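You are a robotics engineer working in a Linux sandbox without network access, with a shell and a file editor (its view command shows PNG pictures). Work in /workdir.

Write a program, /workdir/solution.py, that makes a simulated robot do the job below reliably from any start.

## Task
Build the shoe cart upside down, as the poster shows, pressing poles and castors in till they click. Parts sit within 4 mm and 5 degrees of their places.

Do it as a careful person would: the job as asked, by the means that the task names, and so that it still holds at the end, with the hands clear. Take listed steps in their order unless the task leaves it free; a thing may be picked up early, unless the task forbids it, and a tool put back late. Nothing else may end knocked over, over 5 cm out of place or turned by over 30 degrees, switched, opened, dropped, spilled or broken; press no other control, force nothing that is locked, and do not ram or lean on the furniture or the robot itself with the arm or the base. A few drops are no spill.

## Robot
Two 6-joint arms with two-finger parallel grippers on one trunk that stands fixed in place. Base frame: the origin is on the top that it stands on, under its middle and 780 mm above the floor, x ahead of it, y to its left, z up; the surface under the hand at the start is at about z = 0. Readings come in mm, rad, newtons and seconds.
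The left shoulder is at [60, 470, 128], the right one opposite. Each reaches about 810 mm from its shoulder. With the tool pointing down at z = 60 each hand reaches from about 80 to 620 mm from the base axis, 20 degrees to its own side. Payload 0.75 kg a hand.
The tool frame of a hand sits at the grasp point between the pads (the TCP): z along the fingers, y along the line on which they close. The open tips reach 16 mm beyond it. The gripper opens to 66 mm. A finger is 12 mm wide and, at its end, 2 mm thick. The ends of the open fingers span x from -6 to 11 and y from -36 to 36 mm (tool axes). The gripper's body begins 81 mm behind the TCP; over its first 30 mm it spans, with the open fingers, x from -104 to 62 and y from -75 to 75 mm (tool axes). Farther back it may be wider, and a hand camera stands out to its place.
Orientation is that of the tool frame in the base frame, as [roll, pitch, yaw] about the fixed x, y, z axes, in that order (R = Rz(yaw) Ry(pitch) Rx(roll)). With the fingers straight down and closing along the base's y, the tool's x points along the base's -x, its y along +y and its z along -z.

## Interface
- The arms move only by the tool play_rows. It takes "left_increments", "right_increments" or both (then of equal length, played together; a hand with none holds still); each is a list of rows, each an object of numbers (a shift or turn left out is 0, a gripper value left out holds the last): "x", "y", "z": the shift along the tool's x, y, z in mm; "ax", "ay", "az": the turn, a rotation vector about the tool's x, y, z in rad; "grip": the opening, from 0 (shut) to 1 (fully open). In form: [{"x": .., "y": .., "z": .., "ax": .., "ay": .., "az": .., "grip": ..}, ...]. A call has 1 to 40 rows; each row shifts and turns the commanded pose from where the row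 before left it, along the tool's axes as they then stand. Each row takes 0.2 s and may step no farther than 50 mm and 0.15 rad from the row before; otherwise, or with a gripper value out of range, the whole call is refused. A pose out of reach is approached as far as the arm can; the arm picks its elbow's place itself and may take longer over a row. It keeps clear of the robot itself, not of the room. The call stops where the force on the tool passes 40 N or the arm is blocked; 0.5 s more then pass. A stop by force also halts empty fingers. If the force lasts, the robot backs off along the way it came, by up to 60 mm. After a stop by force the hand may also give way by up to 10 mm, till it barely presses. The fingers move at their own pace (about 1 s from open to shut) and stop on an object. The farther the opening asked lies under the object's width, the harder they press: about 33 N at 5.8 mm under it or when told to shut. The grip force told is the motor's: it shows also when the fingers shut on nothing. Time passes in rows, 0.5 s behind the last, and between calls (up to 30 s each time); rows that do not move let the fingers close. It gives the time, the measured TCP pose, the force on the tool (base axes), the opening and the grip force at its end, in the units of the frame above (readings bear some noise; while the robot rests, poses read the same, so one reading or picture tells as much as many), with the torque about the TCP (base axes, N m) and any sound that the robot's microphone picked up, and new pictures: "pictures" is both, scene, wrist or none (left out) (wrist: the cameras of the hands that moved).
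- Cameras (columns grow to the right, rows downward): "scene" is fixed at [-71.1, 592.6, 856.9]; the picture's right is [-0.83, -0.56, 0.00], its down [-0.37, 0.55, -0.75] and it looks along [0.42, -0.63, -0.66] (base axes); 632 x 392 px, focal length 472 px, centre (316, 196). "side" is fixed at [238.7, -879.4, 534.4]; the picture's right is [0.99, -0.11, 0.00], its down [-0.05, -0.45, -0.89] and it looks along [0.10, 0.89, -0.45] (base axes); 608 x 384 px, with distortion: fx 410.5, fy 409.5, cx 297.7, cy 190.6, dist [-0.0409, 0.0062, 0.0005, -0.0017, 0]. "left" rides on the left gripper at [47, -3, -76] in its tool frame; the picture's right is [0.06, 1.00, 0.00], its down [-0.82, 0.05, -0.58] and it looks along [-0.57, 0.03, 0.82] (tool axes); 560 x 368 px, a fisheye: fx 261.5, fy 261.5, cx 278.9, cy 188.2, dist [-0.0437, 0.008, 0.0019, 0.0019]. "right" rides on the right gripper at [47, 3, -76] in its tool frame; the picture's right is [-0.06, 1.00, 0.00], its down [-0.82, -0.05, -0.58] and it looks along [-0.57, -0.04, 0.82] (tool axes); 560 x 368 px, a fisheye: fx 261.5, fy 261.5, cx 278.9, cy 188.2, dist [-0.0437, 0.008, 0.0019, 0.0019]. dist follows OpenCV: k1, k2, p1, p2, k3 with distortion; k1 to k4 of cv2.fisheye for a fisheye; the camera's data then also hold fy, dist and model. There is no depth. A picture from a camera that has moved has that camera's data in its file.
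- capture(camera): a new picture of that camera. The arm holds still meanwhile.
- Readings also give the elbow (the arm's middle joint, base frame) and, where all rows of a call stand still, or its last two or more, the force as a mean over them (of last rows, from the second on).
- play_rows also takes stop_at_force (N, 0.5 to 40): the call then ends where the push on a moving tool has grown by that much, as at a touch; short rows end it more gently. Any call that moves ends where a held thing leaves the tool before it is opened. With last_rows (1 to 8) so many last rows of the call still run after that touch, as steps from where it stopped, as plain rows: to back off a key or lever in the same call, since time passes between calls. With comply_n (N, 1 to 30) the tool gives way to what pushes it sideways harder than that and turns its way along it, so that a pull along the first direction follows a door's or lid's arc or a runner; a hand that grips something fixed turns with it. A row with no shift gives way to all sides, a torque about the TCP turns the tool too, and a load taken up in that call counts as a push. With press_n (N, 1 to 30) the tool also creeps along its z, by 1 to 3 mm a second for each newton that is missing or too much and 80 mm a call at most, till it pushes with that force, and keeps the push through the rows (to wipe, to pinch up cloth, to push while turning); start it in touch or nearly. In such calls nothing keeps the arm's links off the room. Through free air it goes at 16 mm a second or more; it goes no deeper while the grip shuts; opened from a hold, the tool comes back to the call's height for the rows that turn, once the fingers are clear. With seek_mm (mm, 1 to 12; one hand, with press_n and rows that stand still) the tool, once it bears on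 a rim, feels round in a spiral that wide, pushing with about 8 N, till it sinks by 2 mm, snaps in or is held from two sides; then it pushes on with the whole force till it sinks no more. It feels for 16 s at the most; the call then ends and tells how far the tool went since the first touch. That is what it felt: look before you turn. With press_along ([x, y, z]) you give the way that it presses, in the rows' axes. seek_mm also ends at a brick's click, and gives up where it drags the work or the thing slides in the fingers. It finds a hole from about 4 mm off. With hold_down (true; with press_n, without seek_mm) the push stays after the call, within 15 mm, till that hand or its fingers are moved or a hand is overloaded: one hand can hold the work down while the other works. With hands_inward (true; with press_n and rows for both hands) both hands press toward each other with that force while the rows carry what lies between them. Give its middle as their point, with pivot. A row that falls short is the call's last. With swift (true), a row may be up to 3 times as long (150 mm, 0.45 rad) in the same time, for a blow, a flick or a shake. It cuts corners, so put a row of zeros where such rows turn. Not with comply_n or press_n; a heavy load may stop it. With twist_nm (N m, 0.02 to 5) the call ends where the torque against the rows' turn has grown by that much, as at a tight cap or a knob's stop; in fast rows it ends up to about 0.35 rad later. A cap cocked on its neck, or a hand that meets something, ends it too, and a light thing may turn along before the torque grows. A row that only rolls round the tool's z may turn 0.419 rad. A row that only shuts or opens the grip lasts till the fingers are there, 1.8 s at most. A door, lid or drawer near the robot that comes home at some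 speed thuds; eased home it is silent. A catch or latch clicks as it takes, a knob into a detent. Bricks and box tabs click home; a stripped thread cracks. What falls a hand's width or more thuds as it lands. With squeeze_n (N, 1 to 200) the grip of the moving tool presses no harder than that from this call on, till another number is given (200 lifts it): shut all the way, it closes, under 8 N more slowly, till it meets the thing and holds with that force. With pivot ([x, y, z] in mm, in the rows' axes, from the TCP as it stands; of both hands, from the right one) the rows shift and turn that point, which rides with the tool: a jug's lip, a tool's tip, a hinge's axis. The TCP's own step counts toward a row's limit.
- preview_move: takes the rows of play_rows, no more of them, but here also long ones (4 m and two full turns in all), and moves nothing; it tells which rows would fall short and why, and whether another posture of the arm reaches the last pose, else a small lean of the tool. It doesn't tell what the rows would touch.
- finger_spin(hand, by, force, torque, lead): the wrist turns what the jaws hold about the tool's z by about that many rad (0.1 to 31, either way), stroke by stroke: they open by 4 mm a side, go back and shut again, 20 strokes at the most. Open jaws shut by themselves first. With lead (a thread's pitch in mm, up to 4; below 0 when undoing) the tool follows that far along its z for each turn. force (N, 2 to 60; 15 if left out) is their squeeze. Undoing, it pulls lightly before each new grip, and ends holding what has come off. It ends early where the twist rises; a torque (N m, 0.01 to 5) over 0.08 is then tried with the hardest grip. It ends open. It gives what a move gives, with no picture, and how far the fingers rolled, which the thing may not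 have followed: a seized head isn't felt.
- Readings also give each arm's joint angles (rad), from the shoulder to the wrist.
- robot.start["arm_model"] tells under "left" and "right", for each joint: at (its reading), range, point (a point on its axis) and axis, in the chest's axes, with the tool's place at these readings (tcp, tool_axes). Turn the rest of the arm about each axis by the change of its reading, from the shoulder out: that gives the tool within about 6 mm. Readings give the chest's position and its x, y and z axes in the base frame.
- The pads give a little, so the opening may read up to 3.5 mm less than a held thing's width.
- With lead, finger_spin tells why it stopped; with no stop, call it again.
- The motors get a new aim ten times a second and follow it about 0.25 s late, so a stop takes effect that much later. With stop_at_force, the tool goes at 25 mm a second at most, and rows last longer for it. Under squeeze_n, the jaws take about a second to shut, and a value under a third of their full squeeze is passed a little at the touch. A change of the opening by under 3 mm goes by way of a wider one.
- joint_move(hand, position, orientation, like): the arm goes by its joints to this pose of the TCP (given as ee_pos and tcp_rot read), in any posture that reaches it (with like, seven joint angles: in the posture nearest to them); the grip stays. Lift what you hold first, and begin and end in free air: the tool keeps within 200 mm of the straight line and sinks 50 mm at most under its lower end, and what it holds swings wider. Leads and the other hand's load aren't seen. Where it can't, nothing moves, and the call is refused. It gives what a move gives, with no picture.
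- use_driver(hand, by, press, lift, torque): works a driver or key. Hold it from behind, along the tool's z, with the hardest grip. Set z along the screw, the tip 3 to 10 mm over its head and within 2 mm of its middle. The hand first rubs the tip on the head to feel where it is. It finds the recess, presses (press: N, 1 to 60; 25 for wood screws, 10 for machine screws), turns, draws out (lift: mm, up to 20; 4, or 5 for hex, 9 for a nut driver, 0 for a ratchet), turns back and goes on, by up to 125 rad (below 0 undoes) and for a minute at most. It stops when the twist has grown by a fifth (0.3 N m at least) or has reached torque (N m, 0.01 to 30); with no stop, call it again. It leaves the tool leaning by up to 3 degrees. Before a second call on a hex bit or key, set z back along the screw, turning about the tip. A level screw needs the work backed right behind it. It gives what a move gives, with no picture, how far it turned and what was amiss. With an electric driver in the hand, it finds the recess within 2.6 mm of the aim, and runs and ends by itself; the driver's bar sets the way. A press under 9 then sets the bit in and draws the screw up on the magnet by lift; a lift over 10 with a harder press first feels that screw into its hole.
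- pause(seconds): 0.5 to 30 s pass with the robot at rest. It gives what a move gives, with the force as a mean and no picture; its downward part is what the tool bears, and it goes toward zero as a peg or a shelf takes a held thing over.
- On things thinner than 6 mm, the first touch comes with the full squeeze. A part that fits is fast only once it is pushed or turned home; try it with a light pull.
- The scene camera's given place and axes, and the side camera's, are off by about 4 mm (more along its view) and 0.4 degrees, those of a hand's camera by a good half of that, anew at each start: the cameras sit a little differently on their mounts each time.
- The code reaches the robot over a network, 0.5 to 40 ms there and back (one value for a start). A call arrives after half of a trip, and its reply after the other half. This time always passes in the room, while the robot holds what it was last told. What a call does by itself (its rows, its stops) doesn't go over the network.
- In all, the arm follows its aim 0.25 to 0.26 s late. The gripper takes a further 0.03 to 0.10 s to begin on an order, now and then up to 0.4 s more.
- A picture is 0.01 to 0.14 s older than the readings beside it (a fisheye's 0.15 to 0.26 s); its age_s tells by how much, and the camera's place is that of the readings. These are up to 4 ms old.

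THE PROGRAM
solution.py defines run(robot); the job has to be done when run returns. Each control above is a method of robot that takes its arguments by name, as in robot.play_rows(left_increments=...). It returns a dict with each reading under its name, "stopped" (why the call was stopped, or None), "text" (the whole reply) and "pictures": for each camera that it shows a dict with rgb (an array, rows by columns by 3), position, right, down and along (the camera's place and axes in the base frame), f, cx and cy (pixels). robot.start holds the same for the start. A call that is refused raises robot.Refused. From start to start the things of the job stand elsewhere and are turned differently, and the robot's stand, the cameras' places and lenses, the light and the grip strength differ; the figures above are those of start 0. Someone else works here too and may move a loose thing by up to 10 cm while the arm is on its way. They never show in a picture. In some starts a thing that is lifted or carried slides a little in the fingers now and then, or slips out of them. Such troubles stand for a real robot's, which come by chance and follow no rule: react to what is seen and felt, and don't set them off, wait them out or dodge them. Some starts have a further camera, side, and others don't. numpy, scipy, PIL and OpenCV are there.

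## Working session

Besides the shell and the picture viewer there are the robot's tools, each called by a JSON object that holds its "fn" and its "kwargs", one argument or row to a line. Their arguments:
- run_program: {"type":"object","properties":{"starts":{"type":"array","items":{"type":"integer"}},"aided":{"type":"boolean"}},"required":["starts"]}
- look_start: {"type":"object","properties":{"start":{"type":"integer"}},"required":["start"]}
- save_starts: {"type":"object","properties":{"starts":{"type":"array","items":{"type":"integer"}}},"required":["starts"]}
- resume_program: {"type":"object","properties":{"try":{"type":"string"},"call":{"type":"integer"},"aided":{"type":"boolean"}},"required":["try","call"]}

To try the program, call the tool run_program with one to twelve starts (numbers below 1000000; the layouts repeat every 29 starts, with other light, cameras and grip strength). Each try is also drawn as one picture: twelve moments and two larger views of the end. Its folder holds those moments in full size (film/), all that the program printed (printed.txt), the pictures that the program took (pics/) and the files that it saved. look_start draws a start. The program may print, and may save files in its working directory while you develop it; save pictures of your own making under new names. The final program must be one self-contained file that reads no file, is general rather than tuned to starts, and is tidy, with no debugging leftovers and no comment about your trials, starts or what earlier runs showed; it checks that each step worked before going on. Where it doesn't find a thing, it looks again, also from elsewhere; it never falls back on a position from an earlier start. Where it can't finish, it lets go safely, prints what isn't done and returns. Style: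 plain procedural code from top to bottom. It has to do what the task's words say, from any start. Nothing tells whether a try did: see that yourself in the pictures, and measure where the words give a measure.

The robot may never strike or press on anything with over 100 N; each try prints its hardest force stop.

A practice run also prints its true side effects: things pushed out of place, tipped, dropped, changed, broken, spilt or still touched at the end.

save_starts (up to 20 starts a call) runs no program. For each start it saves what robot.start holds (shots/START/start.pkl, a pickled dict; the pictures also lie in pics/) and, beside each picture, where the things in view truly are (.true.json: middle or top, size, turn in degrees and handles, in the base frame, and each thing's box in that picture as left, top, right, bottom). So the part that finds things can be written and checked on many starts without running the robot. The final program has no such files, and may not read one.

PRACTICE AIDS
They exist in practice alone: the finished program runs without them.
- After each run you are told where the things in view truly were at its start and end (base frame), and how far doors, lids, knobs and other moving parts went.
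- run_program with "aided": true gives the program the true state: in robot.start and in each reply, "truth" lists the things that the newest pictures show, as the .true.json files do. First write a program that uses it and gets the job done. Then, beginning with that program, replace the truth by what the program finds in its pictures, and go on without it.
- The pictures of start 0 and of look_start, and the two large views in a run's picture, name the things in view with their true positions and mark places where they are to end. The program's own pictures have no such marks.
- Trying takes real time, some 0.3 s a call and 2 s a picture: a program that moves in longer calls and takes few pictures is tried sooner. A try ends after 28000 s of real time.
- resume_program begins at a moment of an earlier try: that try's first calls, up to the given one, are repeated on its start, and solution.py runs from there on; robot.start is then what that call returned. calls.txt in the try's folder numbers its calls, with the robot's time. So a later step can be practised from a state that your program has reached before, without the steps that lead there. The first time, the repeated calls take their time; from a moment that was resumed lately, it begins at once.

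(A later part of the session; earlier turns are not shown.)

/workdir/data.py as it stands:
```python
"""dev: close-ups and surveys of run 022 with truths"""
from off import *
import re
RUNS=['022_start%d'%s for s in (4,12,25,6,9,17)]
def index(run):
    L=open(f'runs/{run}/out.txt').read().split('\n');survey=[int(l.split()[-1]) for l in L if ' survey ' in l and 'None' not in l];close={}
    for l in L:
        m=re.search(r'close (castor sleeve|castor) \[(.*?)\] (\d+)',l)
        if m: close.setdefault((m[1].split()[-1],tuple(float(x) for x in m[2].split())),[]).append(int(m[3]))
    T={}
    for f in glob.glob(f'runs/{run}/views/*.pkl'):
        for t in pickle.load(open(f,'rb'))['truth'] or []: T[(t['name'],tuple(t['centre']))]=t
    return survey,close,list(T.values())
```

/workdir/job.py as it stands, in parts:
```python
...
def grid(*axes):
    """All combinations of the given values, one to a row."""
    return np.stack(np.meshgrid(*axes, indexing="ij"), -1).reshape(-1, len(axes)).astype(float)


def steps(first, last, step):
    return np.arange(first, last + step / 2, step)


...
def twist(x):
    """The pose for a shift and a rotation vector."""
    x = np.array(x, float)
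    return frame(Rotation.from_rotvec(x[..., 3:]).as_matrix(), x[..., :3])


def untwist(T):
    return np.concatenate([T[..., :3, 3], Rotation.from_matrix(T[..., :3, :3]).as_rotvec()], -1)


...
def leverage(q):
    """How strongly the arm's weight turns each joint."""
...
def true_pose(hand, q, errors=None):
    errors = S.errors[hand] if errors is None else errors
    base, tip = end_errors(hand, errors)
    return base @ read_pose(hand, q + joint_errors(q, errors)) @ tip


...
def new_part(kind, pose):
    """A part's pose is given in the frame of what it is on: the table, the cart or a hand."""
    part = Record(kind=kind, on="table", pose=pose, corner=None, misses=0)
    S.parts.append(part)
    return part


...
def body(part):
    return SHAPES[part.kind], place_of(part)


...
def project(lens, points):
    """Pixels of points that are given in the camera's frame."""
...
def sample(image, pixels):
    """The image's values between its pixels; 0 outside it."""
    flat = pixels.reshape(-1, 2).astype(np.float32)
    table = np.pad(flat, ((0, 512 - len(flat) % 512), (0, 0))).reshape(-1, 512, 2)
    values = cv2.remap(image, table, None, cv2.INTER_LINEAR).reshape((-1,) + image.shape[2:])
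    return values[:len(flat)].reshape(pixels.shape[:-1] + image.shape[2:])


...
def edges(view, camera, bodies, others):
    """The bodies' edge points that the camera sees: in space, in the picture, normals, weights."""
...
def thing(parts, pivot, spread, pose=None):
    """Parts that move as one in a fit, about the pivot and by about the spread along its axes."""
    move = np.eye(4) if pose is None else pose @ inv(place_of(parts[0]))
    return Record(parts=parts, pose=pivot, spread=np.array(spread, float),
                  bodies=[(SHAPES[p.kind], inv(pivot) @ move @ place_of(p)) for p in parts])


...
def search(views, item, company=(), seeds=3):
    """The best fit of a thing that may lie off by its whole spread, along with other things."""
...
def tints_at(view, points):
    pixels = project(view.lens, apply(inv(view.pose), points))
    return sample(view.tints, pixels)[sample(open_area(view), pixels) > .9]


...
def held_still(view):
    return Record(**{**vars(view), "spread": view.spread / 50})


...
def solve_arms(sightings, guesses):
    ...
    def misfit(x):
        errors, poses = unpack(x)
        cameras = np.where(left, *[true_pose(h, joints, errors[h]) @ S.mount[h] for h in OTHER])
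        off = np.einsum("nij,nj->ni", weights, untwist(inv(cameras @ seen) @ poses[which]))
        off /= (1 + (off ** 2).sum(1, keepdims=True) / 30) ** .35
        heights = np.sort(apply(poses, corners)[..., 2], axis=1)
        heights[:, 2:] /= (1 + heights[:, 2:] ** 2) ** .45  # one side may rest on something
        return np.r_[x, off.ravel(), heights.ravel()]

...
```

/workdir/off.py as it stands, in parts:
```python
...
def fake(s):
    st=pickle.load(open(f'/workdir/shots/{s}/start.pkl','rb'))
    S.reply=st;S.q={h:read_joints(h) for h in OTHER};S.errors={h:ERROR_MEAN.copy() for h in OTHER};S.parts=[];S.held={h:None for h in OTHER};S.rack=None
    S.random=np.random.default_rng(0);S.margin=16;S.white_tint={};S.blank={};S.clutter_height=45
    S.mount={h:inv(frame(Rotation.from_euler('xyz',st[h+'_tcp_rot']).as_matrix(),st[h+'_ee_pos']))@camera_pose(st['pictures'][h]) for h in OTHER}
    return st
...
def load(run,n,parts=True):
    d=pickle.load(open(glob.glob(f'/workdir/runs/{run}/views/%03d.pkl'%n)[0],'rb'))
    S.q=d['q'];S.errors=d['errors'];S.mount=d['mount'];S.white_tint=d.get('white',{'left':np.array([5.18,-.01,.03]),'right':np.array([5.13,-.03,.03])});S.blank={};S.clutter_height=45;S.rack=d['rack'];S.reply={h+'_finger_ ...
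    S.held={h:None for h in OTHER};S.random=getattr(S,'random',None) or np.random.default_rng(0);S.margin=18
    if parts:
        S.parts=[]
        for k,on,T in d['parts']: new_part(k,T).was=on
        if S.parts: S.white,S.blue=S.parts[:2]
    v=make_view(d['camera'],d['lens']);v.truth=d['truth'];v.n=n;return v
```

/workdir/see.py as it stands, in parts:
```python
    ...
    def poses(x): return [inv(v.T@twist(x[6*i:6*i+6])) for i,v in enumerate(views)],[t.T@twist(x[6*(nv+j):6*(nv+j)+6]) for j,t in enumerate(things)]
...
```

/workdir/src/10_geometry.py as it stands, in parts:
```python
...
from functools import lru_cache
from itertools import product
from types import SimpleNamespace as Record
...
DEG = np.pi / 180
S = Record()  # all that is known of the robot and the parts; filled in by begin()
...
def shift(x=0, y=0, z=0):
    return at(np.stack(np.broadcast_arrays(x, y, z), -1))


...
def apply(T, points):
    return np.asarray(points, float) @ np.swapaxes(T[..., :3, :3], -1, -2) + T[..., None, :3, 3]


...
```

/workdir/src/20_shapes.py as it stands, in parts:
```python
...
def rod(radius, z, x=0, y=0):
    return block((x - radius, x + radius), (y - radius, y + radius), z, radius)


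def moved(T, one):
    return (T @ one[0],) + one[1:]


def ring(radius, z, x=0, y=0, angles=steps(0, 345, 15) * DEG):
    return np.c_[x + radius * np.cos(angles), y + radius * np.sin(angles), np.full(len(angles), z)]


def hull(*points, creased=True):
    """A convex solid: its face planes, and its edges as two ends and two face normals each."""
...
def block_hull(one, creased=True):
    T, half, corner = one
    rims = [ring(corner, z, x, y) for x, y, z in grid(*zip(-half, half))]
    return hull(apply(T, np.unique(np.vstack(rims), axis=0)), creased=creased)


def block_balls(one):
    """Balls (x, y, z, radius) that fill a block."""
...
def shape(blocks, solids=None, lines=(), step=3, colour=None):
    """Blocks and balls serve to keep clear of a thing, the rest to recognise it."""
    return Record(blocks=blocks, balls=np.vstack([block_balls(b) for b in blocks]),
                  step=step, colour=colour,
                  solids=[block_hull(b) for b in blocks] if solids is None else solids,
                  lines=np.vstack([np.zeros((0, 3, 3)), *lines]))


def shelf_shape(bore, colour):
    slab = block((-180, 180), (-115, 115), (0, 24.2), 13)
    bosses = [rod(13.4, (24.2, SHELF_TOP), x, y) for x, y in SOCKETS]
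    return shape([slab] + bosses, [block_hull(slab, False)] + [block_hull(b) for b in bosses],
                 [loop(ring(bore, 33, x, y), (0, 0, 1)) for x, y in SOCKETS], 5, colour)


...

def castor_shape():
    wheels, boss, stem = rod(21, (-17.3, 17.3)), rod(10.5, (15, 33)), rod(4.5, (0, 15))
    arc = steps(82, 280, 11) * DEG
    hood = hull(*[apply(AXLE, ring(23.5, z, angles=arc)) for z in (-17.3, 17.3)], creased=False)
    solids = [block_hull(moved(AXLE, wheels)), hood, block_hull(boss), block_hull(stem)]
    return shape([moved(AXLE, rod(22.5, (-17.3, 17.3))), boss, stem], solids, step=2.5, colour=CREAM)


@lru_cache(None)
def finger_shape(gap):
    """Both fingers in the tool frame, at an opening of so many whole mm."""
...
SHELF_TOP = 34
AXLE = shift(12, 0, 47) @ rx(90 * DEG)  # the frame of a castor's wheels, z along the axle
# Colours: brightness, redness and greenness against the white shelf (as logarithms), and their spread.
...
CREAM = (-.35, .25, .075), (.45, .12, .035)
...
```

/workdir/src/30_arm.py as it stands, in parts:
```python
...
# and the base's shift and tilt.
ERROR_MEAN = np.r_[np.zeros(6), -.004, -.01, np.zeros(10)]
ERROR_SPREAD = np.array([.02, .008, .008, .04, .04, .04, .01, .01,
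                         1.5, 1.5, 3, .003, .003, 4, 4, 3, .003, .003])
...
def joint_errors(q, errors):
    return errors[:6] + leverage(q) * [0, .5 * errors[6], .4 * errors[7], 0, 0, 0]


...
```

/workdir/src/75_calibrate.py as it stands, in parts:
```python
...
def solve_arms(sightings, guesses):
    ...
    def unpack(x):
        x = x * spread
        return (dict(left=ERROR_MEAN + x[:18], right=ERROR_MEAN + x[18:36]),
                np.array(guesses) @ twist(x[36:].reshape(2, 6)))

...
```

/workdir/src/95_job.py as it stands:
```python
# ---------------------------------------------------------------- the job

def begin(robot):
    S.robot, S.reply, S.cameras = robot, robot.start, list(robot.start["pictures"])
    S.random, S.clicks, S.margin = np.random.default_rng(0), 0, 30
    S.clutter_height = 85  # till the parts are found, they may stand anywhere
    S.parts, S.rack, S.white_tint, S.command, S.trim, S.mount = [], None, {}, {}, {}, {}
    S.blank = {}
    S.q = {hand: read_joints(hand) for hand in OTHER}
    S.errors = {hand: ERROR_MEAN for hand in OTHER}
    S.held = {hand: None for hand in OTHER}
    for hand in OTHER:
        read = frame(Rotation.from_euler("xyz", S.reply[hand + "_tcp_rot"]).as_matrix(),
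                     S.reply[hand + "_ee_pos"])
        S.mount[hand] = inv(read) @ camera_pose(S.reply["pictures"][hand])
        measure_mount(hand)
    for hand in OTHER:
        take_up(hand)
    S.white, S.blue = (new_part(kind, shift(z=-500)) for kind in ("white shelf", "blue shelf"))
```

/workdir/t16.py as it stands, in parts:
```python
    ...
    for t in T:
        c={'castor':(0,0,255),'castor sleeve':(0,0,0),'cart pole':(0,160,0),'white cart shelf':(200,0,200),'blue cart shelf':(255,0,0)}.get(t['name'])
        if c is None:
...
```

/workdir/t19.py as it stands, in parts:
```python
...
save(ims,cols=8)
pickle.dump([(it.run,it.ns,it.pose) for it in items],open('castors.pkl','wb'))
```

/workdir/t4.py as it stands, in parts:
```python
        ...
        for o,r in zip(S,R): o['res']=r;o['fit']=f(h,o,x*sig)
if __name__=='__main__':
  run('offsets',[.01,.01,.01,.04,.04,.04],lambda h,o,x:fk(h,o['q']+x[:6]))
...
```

View /workdir/v/a.png

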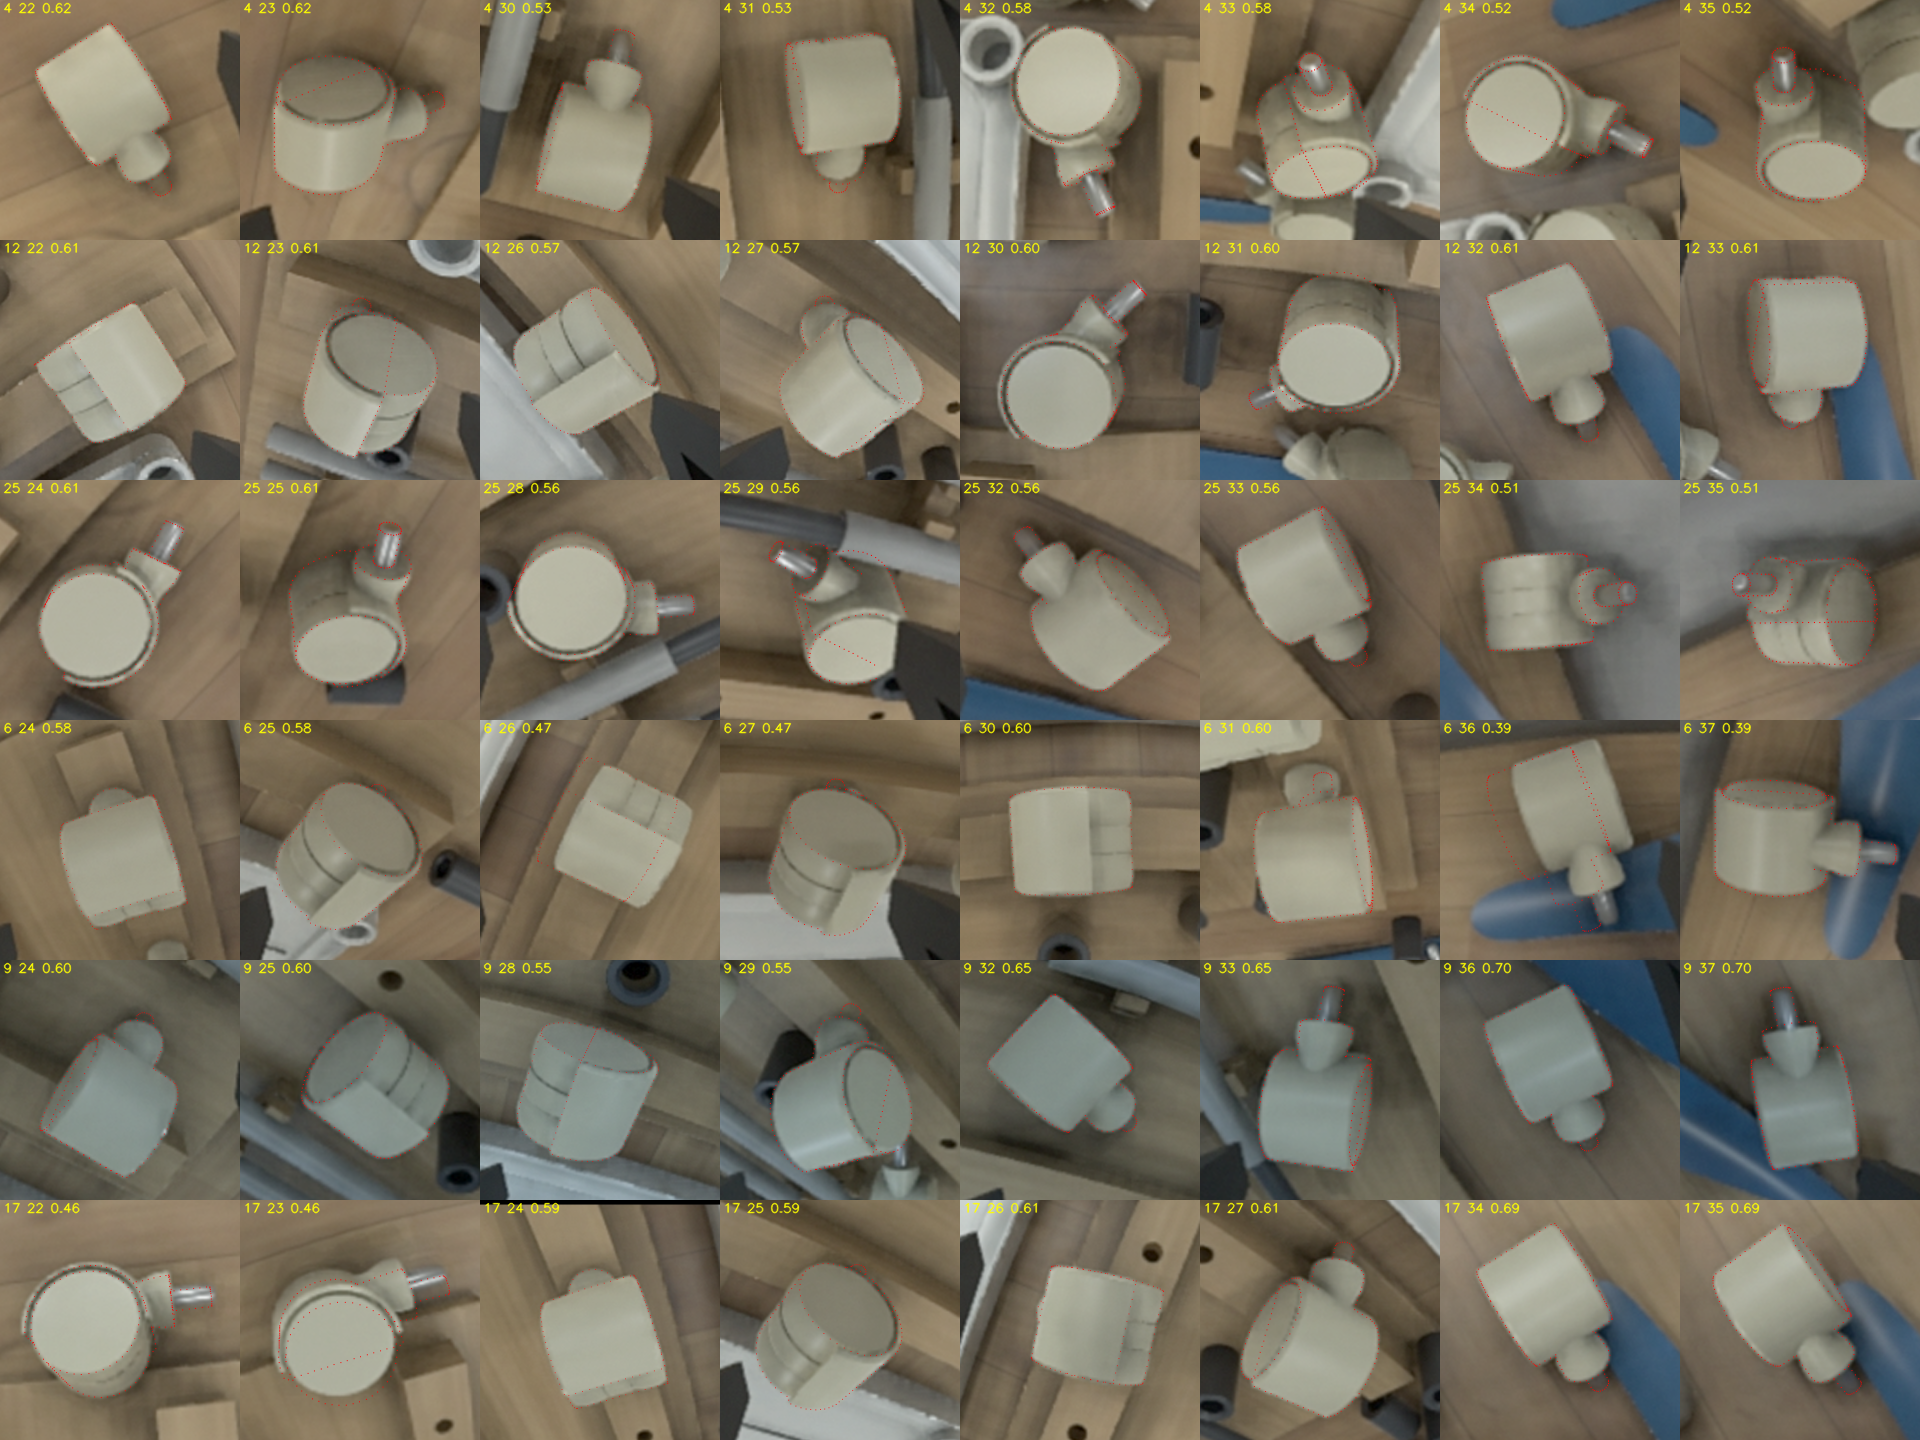

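```bash
cd /workdir; python - <<'E'
p='src/20_shapes.py';s=open(p).read()
i=s.index('def castor_shape');j=s.index('@lru_cache')
s=s[:i]+'''def castor_shape():
    wheels, stem = moved(AXLE, rod(20.5, (-17.6, 17.6))), rod(4, (-.5, 15))
    arc = np.linspace(82, 276, 19) * DEG
    hood = hull(*[apply(AXLE, ring(23, z, angles=arc)) for z in (-17.3, 17.3)], creased=False)
    solids = [block_hull(wheels), hood, hull(ring(10.5, 15), ring(8, 39)), block_hull(stem)]
    return shape([moved(AXLE, rod(22, (-17.6, 17.6))), rod(10.5, (15, 36)), stem], solids,
                 step=2.5, colour=CREAM)


'''+s[j:]
i=s.index('    return Record(blocks=blocks');j=s.index('def shelf_shape')
s=s[:i]+'''    solids = [block_hull(b) for b in blocks] if solids is None else solids
    for one, other in permutations(solids, 2):
        outside = (one.edges[:, :2].mean(1) @ other.planes[:, :3].T + other.planes[:, 3]).max(1) > -.1
        one.edges, one.crease = one.edges[outside], one.crease[outside]
    return Record(blocks=blocks, balls=np.vstack([block_balls(b) for b in blocks]), solids=solids,
                  lines=np.vstack([np.zeros((0, 3, 3)), *lines]), step=step, colour=colour)


'''+s[j:]
open(p,'w').write(s)
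p='src/10_geometry.py';s=open(p).read();s=s.replace('import product','import permutations, product');open(p,'w').write(s)
E
sed -n 2,28p runs/022_start6/out.txt | cut -c1-190
cat > t20.py <<'E'
from data import *
for run,ns,pose in pickle.load(open('castors.pkl','rb')):
    vs=[load(run,n) for n in ns];S.parts=[];part=new_part('castor',pose);c=pose@shift(12,0,47)
    T=index(run)[2];w=min([t['centre'] for t in T if 'wheel' in t['name']],key=lambda t:norm(t-c[:3,3]))
    out=[]
    for v in vs:
        f=search([held_still(v)],thing([part],c,np.repeat([6,.04],3)));e=(f.places[0]@shift(12,0,47))[:3,3]-w
        out.append('%s %.2f q%s'%(e.round(),f.scores[0],np.degrees(v.q).round()))
    print(run[9:],*out,sep='\t')
E
python t20.py
```

```text
[9 22s] sight 4 left [  27.1   17.3   79.1    6.3   68.8 -152. ] [('b', [7.5, -9.6, -4.7, -2.6, -0.4, -1.6])]
[12 31s] sight 5 left [ 44.3  14.9  72.3   1.2 101.7  10.2] [('w', [13.7, 4.4, -4.2, 1.7, -1.8, 0.9]), ('b', [6.1, 3.5, 1.7, 1.1, -1.7, 1.5])]
[15 38s] sight 6 left [ 72.1   5.4  96.8 -48.8  74.3 -75.9] [('w', [-1.4, -6.4, -1.8, 0.7, -0.1, -1.1]), ('b', [3.0, -1.3, 2.4, 1.0, 0.0, -0.4])]
[18 46s] sight 7 left [ 93.1 -12.5 113.1 -35.9  80.2  81.8] [('w', [-4.8, 5.0, 1.0, -0.7, 1.4, 0.6]), ('b', [-3.1, 2.2, -4.1, -0.3, 0.8, 0.9])]
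[21 52s] sight 8 left [  8.4 -28.  114.1  47.3  86.4  26.2] [('w', [5.1, -8.5, 3.5, -0.3, -1.1, 0.1]), ('b', [6.1, -3.8, 1.8, -0.2, -1.2, 0.0])]
[24 61s] sight 9 left [-10.9   2.8 106.   63.7  76.2 153.4] [('w', [2.0, -6.1, -1.0, 1.5, -0.2, 1.1]), ('b', [-1.1, -0.4, -2.8, -0.1, 0.1, 0.8])]
[28 77s] sight 10 right [ 42.1  20.3  73.8  34.2  73.4 106.4] [('w', [-6.4, -12.2, -5.3, -1.0, 3.5, -1.7]), ('b', [2.8, -9.8, -9.8, -0.8, 3.5, -1.8])]
[31 88s] sight 11 right [  59.6   19.6   75.8  -31.2   53.8 -100.1] [('w', [3.4, -2.0, 0.7, -0.2, -0.8, 1.0]), ('b', [-0.7, -0.4, 0.5, 0.1, -0.9, 0.8])]
[34 95s] sight 12 right [ 90.4  40.   66.2 -57.5 105.8  -8.1] [('w', [4.5, 0.6, 4.6, 0.8, -1.0, -0.4]), ('b', [5.0, 1.2, 9.5, 1.0, -1.3, -0.6])]
[37 103s] sight 13 right [ 57.   -0.1 114.1  37.9  40.   16.3] [('w', [3.5, -5.7, -0.2, -0.0, 1.0, -0.6]), ('b', [7.9, -2.2, 1.0, -0.4, 0.9, -0.8])]
[40 110s] sight 14 right [ 50.7  -7.7 116.4  22.2  24.4 155.7] [('w', [2.6, -2.8, 0.9, 0.4, 0.2, -0.3]), ('b', [5.4, -3.2, 3.6, 0.4, 0.1, -0.4])]
[43 116s] sight 15 right [ 25.2  -8.9 127.6  93.9  48.3  98.1] [('w', [2.6, 0.2, 2.8, 0.4, -0.9, 0.5]), ('b', [1.2, 3.4, 4.8, -0.2, -1.0, 0.2])]
[44 121s] sight 4 left [  27.1   17.3   79.1    6.3   68.8 -152. ] [('w', [-4.6, -1.7, -1.9, -0.2, -0.3, -0.5]), ('b', [-1.6, -0.3, -2.3, -0.1, -0.3, -0.6])]
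[44 121s] sight 5 left [ 44.3  14.9  72.3   1.2 101.7  10.2] [('w', [1.0, -1.6, -0.5, 0.2, -0.2, 0.4]), ('b', [-0.5, -0.3, 0.8, 0.2, -0.2, 0.3])]
[44 121s] sight 6 left [ 72.1   5.4  96.8 -48.8  74.3 -75.9] [('w', [-0.6, -0.4, -0.8, 0.3, -0.2, -0.5]), ('b', [0.9, -0.8, 1.8, 0.6, -0.1, -0.3])]
[44 121s] sight 7 left [ 93.1 -12.5 113.1 -35.9  80.2  81.8] [('w', [-3.4, 5.9, 4.0, -0.8, 0.8, 0.4]), ('b', [-1.6, -0.0, -0.9, -0.3, 0.2, 0.6])]
[44 122s] sight 8 left [  8.4 -28.  114.1  47.3  86.4  26.2] [('w', [0.9, -2.6, -0.3, -0.1, -0.3, -0.2]), ('b', [2.5, -1.4, -0.5, 0.1, -0.4, -0.3])]
[44 122s] sight 9 left [-10.9   2.8 106.   63.7  76.2 153.4] [('w', [1.2, -3.9, -0.2, 1.2, 0.0, 0.6]), ('b', [-0.4, -0.2, -2.1, -0.1, 0.2, 0.4])]
[44 122s] sight 10 right [ 42.1  20.3  73.8  34.2  73.4 106.4] [('w', [-2.1, 1.6, -1.0, 0.2, 0.1, -0.1]), ('b', [-1.3, 2.3, -0.6, -0.0, -0.1, -0.3])]
[44 122s] sight 11 right [  59.6   19.6   75.8  -31.2   53.8 -100.1] [('w', [-1.2, -1.4, -1.3, -0.7, -0.5, 0.7]), ('b', [-4.4, -1.1, -3.7, -0.3, -0.6, 0.6])]
[44 122s] sight 12 right [ 90.4  40.   66.2 -57.5 105.8  -8.1] [('w', [-0.3, 0.9, 1.8, 0.1, -0.4, -0.1]), ('b', [-1.3, 0.8, 2.9, 0.3, -0.8, -0.4])]
[44 122s] sight 13 right [ 57.   -0.1 114.1  37.9  40.   16.3] [('w', [0.1, -2.4, -0.6, -0.1, 0.6, -0.3]), ('b', [2.5, 0.1, 0.1, -0.4, 0.4, -0.5])]
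[44 122s] sight 14 right [ 50.7  -7.7 116.4  22.2  24.4 155.7] [('w', [1.4, -2.4, 0.0, 0.2, 0.1, -0.3]), ('b', [4.0, -3.0, 1.9, 0.4, 0.0, -0.4])]
[44 122s] sight 15 right [ 25.2  -8.9 127.6  93.9  48.3  98.1] [('w', [1.3, -0.9, 0.3, 0.1, -0.5, 0.3]), ('b', [0.9, 1.9, 1.1, -0.5, -0.7, 0.0])]
[44 122s] white shelf [ 1.2 -5.3  0. ] -0.57 0.16 0
[44 122s] blue shelf [ 3.6 -5.  -0. ] -0.67 0.04 0
[44 122s] left [ 0.9 -0.2  0.3 -0.  -2.2 -0.7] [-1.3  1.8  3.5] [-0.2 -0.3  1.1]
4	[-3. -1. -1.] 0.70 q[55. 17. 98. 38. 86. 66.]	[-4. -5. -7.] 0.60 q[ 84.  33.  64. -15. 103. 147.]
4	[-3.  0. -4.] 0.59 q[ 43.  25.  75. -13.  69.  27.]	[ -5.  -3. -11.] 0.61 q[  47.   40.   54.  -29.   69. -126.]
4	[ -0.  -1. -11.] 0.62 q[  53.   41.   56.  -38.   60. -121.]	[ 2. -2. -9.] 0.56 q[ 59.  31.  72. -39.  67.  61.]
4	[-2.  2. -5.] 0.60 q[  48.   41.   55.  -32.   54. -106.]	[-1.  4. -9.] 0.52 q[ 37.  32.  68.  12.  53. -26.]
12	[ 1. -3. -3.] 0.70 q[62. 11. 97. -1. 81.  1.]	[ 4. -7. -5.] 0.59 q[ 68.  29.  72.  -1. 110. 138.]
12	[-1. -0. -4.] 0.64 q[  46.    4.  106.   12.   59. -101.]	[ 4. -3. -4.] 0.59 q[ 69.  12.  97. -27.  73. 116.]
12	[ 1.  4. -6.] 0.61 q[  32.   26.   84.  -24.   32. -129.]	[ 10.   1. -10.] 0.58 q[ 38.  21.  83. -11.  58.  27.]
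12	[-0.  6. -2.] 0.70 q[ 22.  32.  73.  32.  45. 125.]	[ 2.  1. -7.] 0.62 q[ 31.  35.  66.  19.  41. 111.]
25	[-4. -2. -4.] 0.69 q[ 74.   9. 100.  -5.  81. -61.]	[-6. -1. -5.] 0.53 q[ 42.  -9. 124.  28.  61. -82.]
25	[-4. -3. -3.] 0.66 q[ 37.  26.  74.  -5.  71. 149.]	[-5. -1. -2.] 0.50 q[ 17.  37.  58.  22.  86. -89.]
25	[ 0. -1. -3.] 0.62 q[29. 33. 63.  4. 68. -5.]	[-5. -3. -5.] 0.63 q[ 21.  43.  53.  39.  57. 143.]
25	[-2. -5. -1.] 0.61 q[ 32.  44.  48.  -9.  45. 139.]	[-3.  2. -6.] 0.48 q[  21.   46.   44.   13.   53. -141.]
6	[-3. -3. -1.] 0.64 q[ 62.  -0. 110. -11.  64.  77.]	[-3.  0. -4.] 0.55 q[  34.   -0.  115.   28.   69. -111.]
6	[ 0. -6. -1.] 0.67 q[  51.    2.  110.   -9.   53. -156.]	[-4.  2. -6.] 0.51 q[ 24.  13.  98.  30.  69. -89.]
6	[-3. -4. -1.] 0.69 q[ 32.  16.  89.  11.  65. 113.]	[ 1. -8. -4.] 0.51 q[ 62.  12. 102. -42.  62.  88.]
6	[  4. -10.  -1.] 0.75 q[  33.   38.   63.  -11.   36. -142.]	[ 3. -1. -5.] 0.60 q[ 30.  39.  55.  -6.  48. -83.]
9	[-4. -3. -6.] 0.64 q[ 44.  -1. 112.   5.  67. -78.]	[ 1. -8. -7.] 0.63 q[ 68.  11.  96. -12.  88. 117.]
9	[-1. -4. -6.] 0.61 q[ 39.   9. 100.  16.  68. -76.]	[ 2. -9. -5.] 0.63 q[ 66.  26.  77. -26.  92. 101.]
9	[-1. -7. -4.] 0.75 q[ 33.  31.  64.   3.  95. -78.]	[  2. -10.  -8.] 0.61 q[ 43.  26.  72. -11.  81.  65.]
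9	[-2. -4. -3.] 0.75 q[ 15.  36.  68.  49.  49. 122.]	[-2.  1. -5.] 0.65 q[ 11.  40.  50.  24.  73. -54.]
17	[ -2.  -3. -10.] 0.63 q[ 56.  15. 101.  34.  92.  53.]	[-4. -2. -8.] 0.63 q[ 94. -10. 123. -22.  64. 115.]
17	[-5.  1. -2.] 0.66 q[59. 10. 97. -9. 68. 76.]	[-0.  4. -6.] 0.52 q[  37.   10.  101.   29.   72. -104.]
17	[-1. -1. -2.] 0.64 q[  48.   15.  100.  -24.   35. -142.]	[-2. -4. -7.] 0.64 q[ 61.  38.  57. -28.  93.  99.]
17	[-4.  1. -2.] 0.73 q[ 34.  37.  65.  29.  36. 135.]	[-4.  3. -4.] 0.66 q[ 28.  41.  59.  38.  47. 133.]
```

```bash
cd /workdir; cat > t21.py <<'E'
from data import *
def true_parts(run,T):
    out=[];cs={tuple(ns):pose for r,ns,pose in pickle.load(open('castors.pkl','rb')) if r==run}
    for t in T:
        c=np.array(t['centre'],float)
        if t['name']=='castor sleeve':
            if t['tilt']<20 or t['tilt']>160: R=np.eye(4)
            else: R=rz(t['yaw']*DEG)@rx(90*DEG)
            out.append(('sleeve',at(c)@R@shift(z=-17),c,17))
        if t['name']=='cart pole': out.append(('pole',at(c)@rz(t['yaw']*DEG)@rx(-90*DEG)@shift(z=-154),c,154))
        if 'wheel' in t['name']:
            pose=min(cs.values(),key=lambda p:norm((p@shift(12,0,47))[:3,3]-c));out.append(('castor',at(c-(pose@shift(12,0,47))[:3,3])@pose,c,None))
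        if t['name'].endswith('shelf') and t['tilt']==0: out.append((t['name'].replace('cart ',''),at(c)@rz(t['yaw']*DEG)@shift(z=-17),c,17))
    return out
if __name__=='__main__':
  obs=[]
  for run in RUNS:
    survey,close,T=index(run);TP=true_parts(run,T)
    for n in range(10,60):
        if not os.path.exists(f'runs/{run}/views/%03d.pkl'%n): break
        v=load(run,n)
        if v.camera!='right': continue
        S.errors=pickle.load(open(f'runs/{run}/views/018.pkl','rb'))['errors'];v.pose=true_pose('right',v.q)@S.mount['right']
        S.parts=[];ps=[new_part(k,p) for k,p,c,m in TP]
        for part,(k,p,c,m) in zip(ps,TP):
            d=norm(c-v.pose[:3,3]);piv=p@(shift(12,0,47) if m is None else shift(z=m))
            if d>(600 if 'shelf' in k else 400 if k=='pole' else 230): continue
            if edges(v,v.pose,[body(part)],[])[3].sum()<(25 if k=='sleeve' else 45): continue
            f=search([held_still(v)],thing([part],piv,np.repeat([6,.02 if k=='pole' or 'shelf' in k else .04],3)),seeds=2)
            if f.scores[0]>.55: obs.append(dict(run=run,n=n,kind=k,q=v.q,mount=S.mount['right'],seen=inv(f.cameras[0])@f.poses[0],true=piv,cov=f.covariance[6:,6:],score=f.scores[0],errors=S.errors['right']))
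    print(run,len(obs),flush=True)
  pickle.dump(obs,open('obs.pkl','wb'))
E
time timeout 570 python t21.py
cat > t22.py <<'E'
from data import *
import sys
obs=pickle.load(open('obs.pkl','rb'));kinds=['white shelf','blue shelf','pole','sleeve','castor']
print({k:sum(o['kind']==k for o in obs) for k in kinds})
Q=np.array([o['q'] for o in obs]);R=np.array([RUNS.index(o['run']) for o in obs]);K=np.array([kinds.index(o['kind']) for o in obs]);M=np.array([o['mount'] for o in obs])
seen=np.array([o['seen'] for o in obs]);true=np.array([o['true'] for o in obs])
W=np.array([np.linalg.cholesky(inv(4*o['cov']+np.diag([1.2**2]*3+[(.006 if 'shelf' in o['kind'] else .03 if o['kind']=='pole' else 1)**2]*3))).T for o in obs])
def solve(free):
    gs=np.r_[np.full(5,.03),np.full(6,.02),np.full(3,3),np.full(3,.01)]*free+1e-9
    sp=np.r_[gs,np.tile(np.r_[ERROR_SPREAD,1,1,1,.003,.003,.003],6)]
    def res(x,full=False):
        y=x*sp;g=y[:17];E=y[17:].reshape(6,24);cam=np.zeros_like(seen)
        for r in range(6):
            m=R==r;cam[m]=true_pose('right',Q[m]+leverage(Q[m])*g[5:11],ERROR_MEAN+E[r,:18])@twist(g[11:17])@M[m]@twist(E[r,18:])
        s=seen.copy();s[:,:3,3]*=1+g[K][:,None]
        raw=untwist(inv(cam@s)@true);off=np.einsum('nij,nj->ni',W,raw)
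        if full: return (cam@s)[:,:3,3]-true[:,:3,3],E,g
        off/=(1+(off**2).sum(1,keepdims=True)/12)**.35
        return np.r_[x,off.ravel()]
    r=least_squares(res,0*sp,max_nfev=15);e,E,g=res(r.x,True)
    print('cost',round(r.cost),'scale%',g[:5]*100,'sag deg',np.degrees(g[5:11]),'tool',g[11:14],np.degrees(g[14:17]))
    print('  median abs',{k[:5]:np.median(np.abs(e[K==i]),0).round(1) for i,k in enumerate(kinds)});return e,E
solve(np.zeros(17));solve(np.r_[np.ones(5),np.zeros(12)]);solve(np.r_[np.ones(11),np.zeros(6)]);e,E=solve(np.ones(17))
print((E[:,:18]/ERROR_SPREAD).round(1));print(E[:,18:]*[1,1,1,57,57,57])
E
time python t22.py
```

```text
022_start4 91
022_start12 175
022_start25 264
022_start6 384
022_start9 499
022_start17 608
{'white shelf': 98, 'blue shelf': 55, 'pole': 243, 'sleeve': 111, 'castor': 101}
cost 925 scale% [0. 0. 0. 0. 0.] sag deg [ 0.  0.  0.  0. -0. -0.] tool [ 0.  0. -0.] [-0.  0. -0.]
  median abs {'white': array([2. , 2.2, 1.9]), 'blue ': array([3. , 2.6, 1.9]), 'pole': array([1.4, 1.1, 1.1]), 'sleev': array([1. , 1.2, 3.2]), 'casto': array([1.7, 1.8, 3.5])}
cost 821 scale% [-0.67 -0.83 -0.51  1.31 -2.65] sag deg [ 0. -0.  0.  0. -0.  0.] tool [-0. -0. -0.] [-0. -0. -0.]
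  median abs {'white': array([2.1, 1.9, 1.8]), 'blue ': array([2.7, 2.2, 1.5]), 'pole': array([1.3, 1.2, 1.4]), 'sleev': array([1. , 1.2, 2. ]), 'casto': array([1.2, 1.3, 1.7])}
cost 806 scale% [-0.63 -0.76 -0.48  1.28 -2.68] sag deg [ 0.    0.13  0.36  0.29 -0.46  0.  ] tool [ 0. -0. -0.] [ 0. -0.  0.]
  median abs {'white': array([1.9, 2.1, 1.8]), 'blue ': array([2.7, 2.2, 1.4]), 'pole': array([1.3, 1.1, 1.3]), 'sleev': array([1. , 1.1, 2. ]), 'casto': array([1.1, 1.2, 1.6])}
cost 804 scale% [-0.63 -0.75 -0.48  1.28 -2.69] sag deg [ 0.    0.13  0.34  0.32 -0.48  0.  ] tool [-0.67  0.53 -1.42] [ 0.08 -0.1  -0.02]
  median abs {'white': array([1.9, 2. , 1.9]), 'blue ': array([2.7, 2.2, 1.4]), 'pole': array([1.3, 1.1, 1.3]), 'sleev': array([1. , 1.1, 2. ]), 'casto': array([1.1, 1.1, 1.6])}
[[-0.2  0.3  0.7  0.1  0.4  0.2 -0.4  0.7  0.3  0.1 -0.6 -0.2 -0.3  0.9  0.   0.4 -0.4  0. ]
 [ 0.3  0.6 -1.1 -0.4 -0.5 -0.5 -0.2 -0.1 -0.   0.1 -0.3  0.3  0.2 -1.6  0.5 -0.1 -0.2  0.9]
 [-0.2  0.2 -0.3  0.2  0.2 -0.5  0.   0.2  0.  -0.1  0.2  0.9 -0.   0.3 -0.1  0.   0.4  0.1]
 [-0.3 -0.1 -0.5  0.1  0.6  1.2  0.3  0.8 -0.2 -0.2  0.2  0.1  0.7  1.1  0.3 -0.2  0.9  0.6]
 [ 1.   0.7 -0.5 -2.   0.4 -1.2  0.4 -0.4  0.   0.1 -0.2 -0.6 -0.1  0.3  1.3 -0.  -0.9 -0.6]
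 [ 0.   0.2 -0.2 -0.2  0.3  0.7 -0.1 -1.1 -0.2  0.1  0.2 -0.4 -0.6  0.2  0.4 -0.3 -0.4  0.8]]
[[ 0.06 -0.04 -0.27 -0.04  0.03  0.02]
 [ 0.08  0.06 -0.06  0.03 -0.03 -0.03]
 [-0.08 -0.05  0.04 -0.01 -0.13 -0.1 ]
 [-0.13  0.07  0.13  0.12 -0.03 -0.  ]
 [ 0.04  0.03 -0.05 -0.01  0.1   0.05]
 [ 0.09  0.07  0.13 -0.09  0.07  0.05]]
real	0m48.478s
user	0m48.156s
sys	0m0.348s

real	0m22.017s
user	0m21.874s
sys	0m0.132s
```

```bash
cd /workdir
python - <<'E'
p='src/20_shapes.py';s=open(p).read()
i=s.index('def castor_shape');j=s.index('@lru_cache')
s=s[:i]+'''def castor_shape():
    wheels, stem = moved(AXLE, rod(20, (-17.1, 17.1))), rod(3.9, (0, 15))
    arc = np.linspace(82, 276, 19) * DEG
    hood = hull(*[apply(AXLE, ring(22.4, z, angles=arc)) for z in (-16.8, 16.8)], creased=False)
    solids = [block_hull(wheels), hood, hull(ring(10.2, 15), ring(7.8, 38.4)), block_hull(stem)]
    return shape([moved(AXLE, rod(21.5, (-17.5, 17.5))), rod(10.2, (15, 36)), stem], solids,
                 step=2.5, colour=CREAM)


'''+s[j:]
s=s.replace('AXLE = shift(12, 0, 47)','AXLE = shift(11.7, 0, 46.2)')
open(p,'w').write(s)
p='src/30_arm.py';s=open(p).read()
s=s.replace("ERROR_MEAN = np.r_[np.zeros(6), -.004, -.01, np.zeros(10)]\n","")
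s=s.replace("[0, .5 * errors[6], .4 * errors[7], 0, 0, 0]","[0, .5 * errors[6], .4 * errors[7], .004, -.007, 0]")
open(p,'w').write(s)
p='src/75_calibrate.py';s=open(p).read()
s=s.replace("""        return (dict(left=ERROR_MEAN + x[:18], right=ERROR_MEAN + x[18:36]),
                np.array(guesses) @ twist(x[36:].reshape(2, 6)))""","""        return dict(left=x[:18], right=x[18:36]), np.array(guesses) @ twist(x[36:].reshape(2, 6))""")
open(p,'w').write(s)
p='src/95_job.py';s=open(p).read();s=s.replace('ERROR_MEAN','0 * ERROR_SPREAD');open(p,'w').write(s)
s=open('off.py').read();s=s.replace('ERROR_MEAN.copy()','0*ERROR_SPREAD');open('off.py','w').write(s)
E
cat > t23.py <<'E'
from data import *
obs=pickle.load(open('obs.pkl','rb'));out={}
for o in obs:
    if 'shelf' in o['kind']: continue
    key=(o['run'],o['n'])
    if key!=out.get('key'): v=load(*key);out['key']=key
    if o['n']<16: continue
    c=o['seen'][:3,3];r={'castor':13,'sleeve':7,'pole':4}[o['kind']]
    px=project(v.lens,c+grid(*[np.linspace(-r,r,5)]*2,[0]));ok=sample(v.usable,px)>.9
    out.setdefault((o['kind'],o['run']),[]).append(sample(v.tints,px)[ok]-S.white_tint['right'])
for k,a in sorted((k,a) for k,a in out.items() if k!='key'): print(k,*np.percentile(np.vstack(a),[8,50,92],axis=0).T)
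for run in RUNS:
    a=[]
    for n in range(16,22):
        v=load(run,n);a.append(tints_at(v,grid(steps(150,650,7),steps(-400,-130,7),[0]))-S.white_tint['right'])
    a=np.vstack(a);a=a[a[:,1]>.2];print('wood',run,*np.percentile(a,[3,20,50,92],axis=0).T)
E
python t23.py
```

```text
('castor', '022_start12') [-0.5  -0.24 -0.11] [0.14 0.17 0.23] [0.04 0.05 0.05]
('castor', '022_start17') [-0.58 -0.29 -0.1 ] [0.13 0.16 0.21] [0.04 0.05 0.05]
('castor', '022_start25') [-0.56 -0.19 -0.08] [0.14 0.16 0.22] [0.04 0.05 0.05]
('castor', '022_start4') [-0.64 -0.19 -0.07] [0.12 0.17 0.28] [0.03 0.04 0.06]
('castor', '022_start6') [-0.51 -0.24 -0.06] [0.14 0.17 0.23] [0.04 0.05 0.06]
('castor', '022_start9') [-0.56 -0.26 -0.07] [0.1  0.13 0.21] [0.03 0.04 0.05]
('pole', '022_start12') [-0.69 -0.45 -0.32] [-0.    0.02  0.05] [-0.    0.    0.01]
('pole', '022_start17') [-0.86 -0.52 -0.37] [-0.02 -0.    0.04] [-0.    0.    0.01]
('pole', '022_start25') [-0.68 -0.41 -0.24] [-0.01 -0.01  0.02] [-0.    0.    0.01]
('pole', '022_start4') [-0.76 -0.46 -0.32] [0.01 0.02 0.05] [-0.    0.    0.01]
('pole', '022_start6') [-0.82 -0.43 -0.3 ] [-0.02 -0.    0.05] [-0.    0.    0.01]
('pole', '022_start9') [-0.87 -0.52 -0.33] [-0.06 -0.02  0.03] [-0.01 -0.    0.01]
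('sleeve', '022_start12') [-2.64 -1.53 -1.07] [-0.09  0.01  0.32] [-0.03 -0.01  0.02]
('sleeve', '022_start17') [-2.75 -1.52 -1.19] [-0.1  -0.04  0.27] [-0.04 -0.02  0.01]
('sleeve', '022_start25') [-2.61 -1.5  -1.11] [-0.1  -0.01  0.24] [-0.03 -0.01  0.01]
('sleeve', '022_start4') [-2.79 -1.53 -1.09] [-0.08  0.    0.33] [-0.03 -0.01  0.01]
('sleeve', '022_start6') [-2.58 -1.58 -1.1 ] [-0.09  0.03  0.31] [-0.03 -0.01  0.02]
('sleeve', '022_start9') [-2.63 -1.53 -1.07] [-0.15 -0.05  0.25] [-0.05 -0.02  0.02]
wood 022_start4 [-1.65 -1.16 -0.91 -0.6 ] [0.26 0.43 0.51 0.57] [-0.02  0.01  0.03  0.05]
wood 022_start12 [-1.67 -1.16 -0.85 -0.54] [0.25 0.4  0.48 0.55] [-0.01  0.01  0.03  0.06]
wood 022_start25 [-1.57 -1.09 -0.82 -0.46] [0.26 0.4  0.46 0.53] [-0.01  0.02  0.03  0.05]
wood 022_start6 [-1.52 -1.03 -0.71 -0.45] [0.24 0.39 0.45 0.53] [-0.01  0.02  0.03  0.06]
wood 022_start9 [-1.51 -1.06 -0.77 -0.5 ] [0.25 0.38 0.43 0.49] [-0.    0.01  0.03  0.05]
wood 022_start17 [-1.69 -1.19 -0.91 -0.55] [0.25 0.39 0.45 0.51] [-0.01  0.01  0.03  0.05]
```

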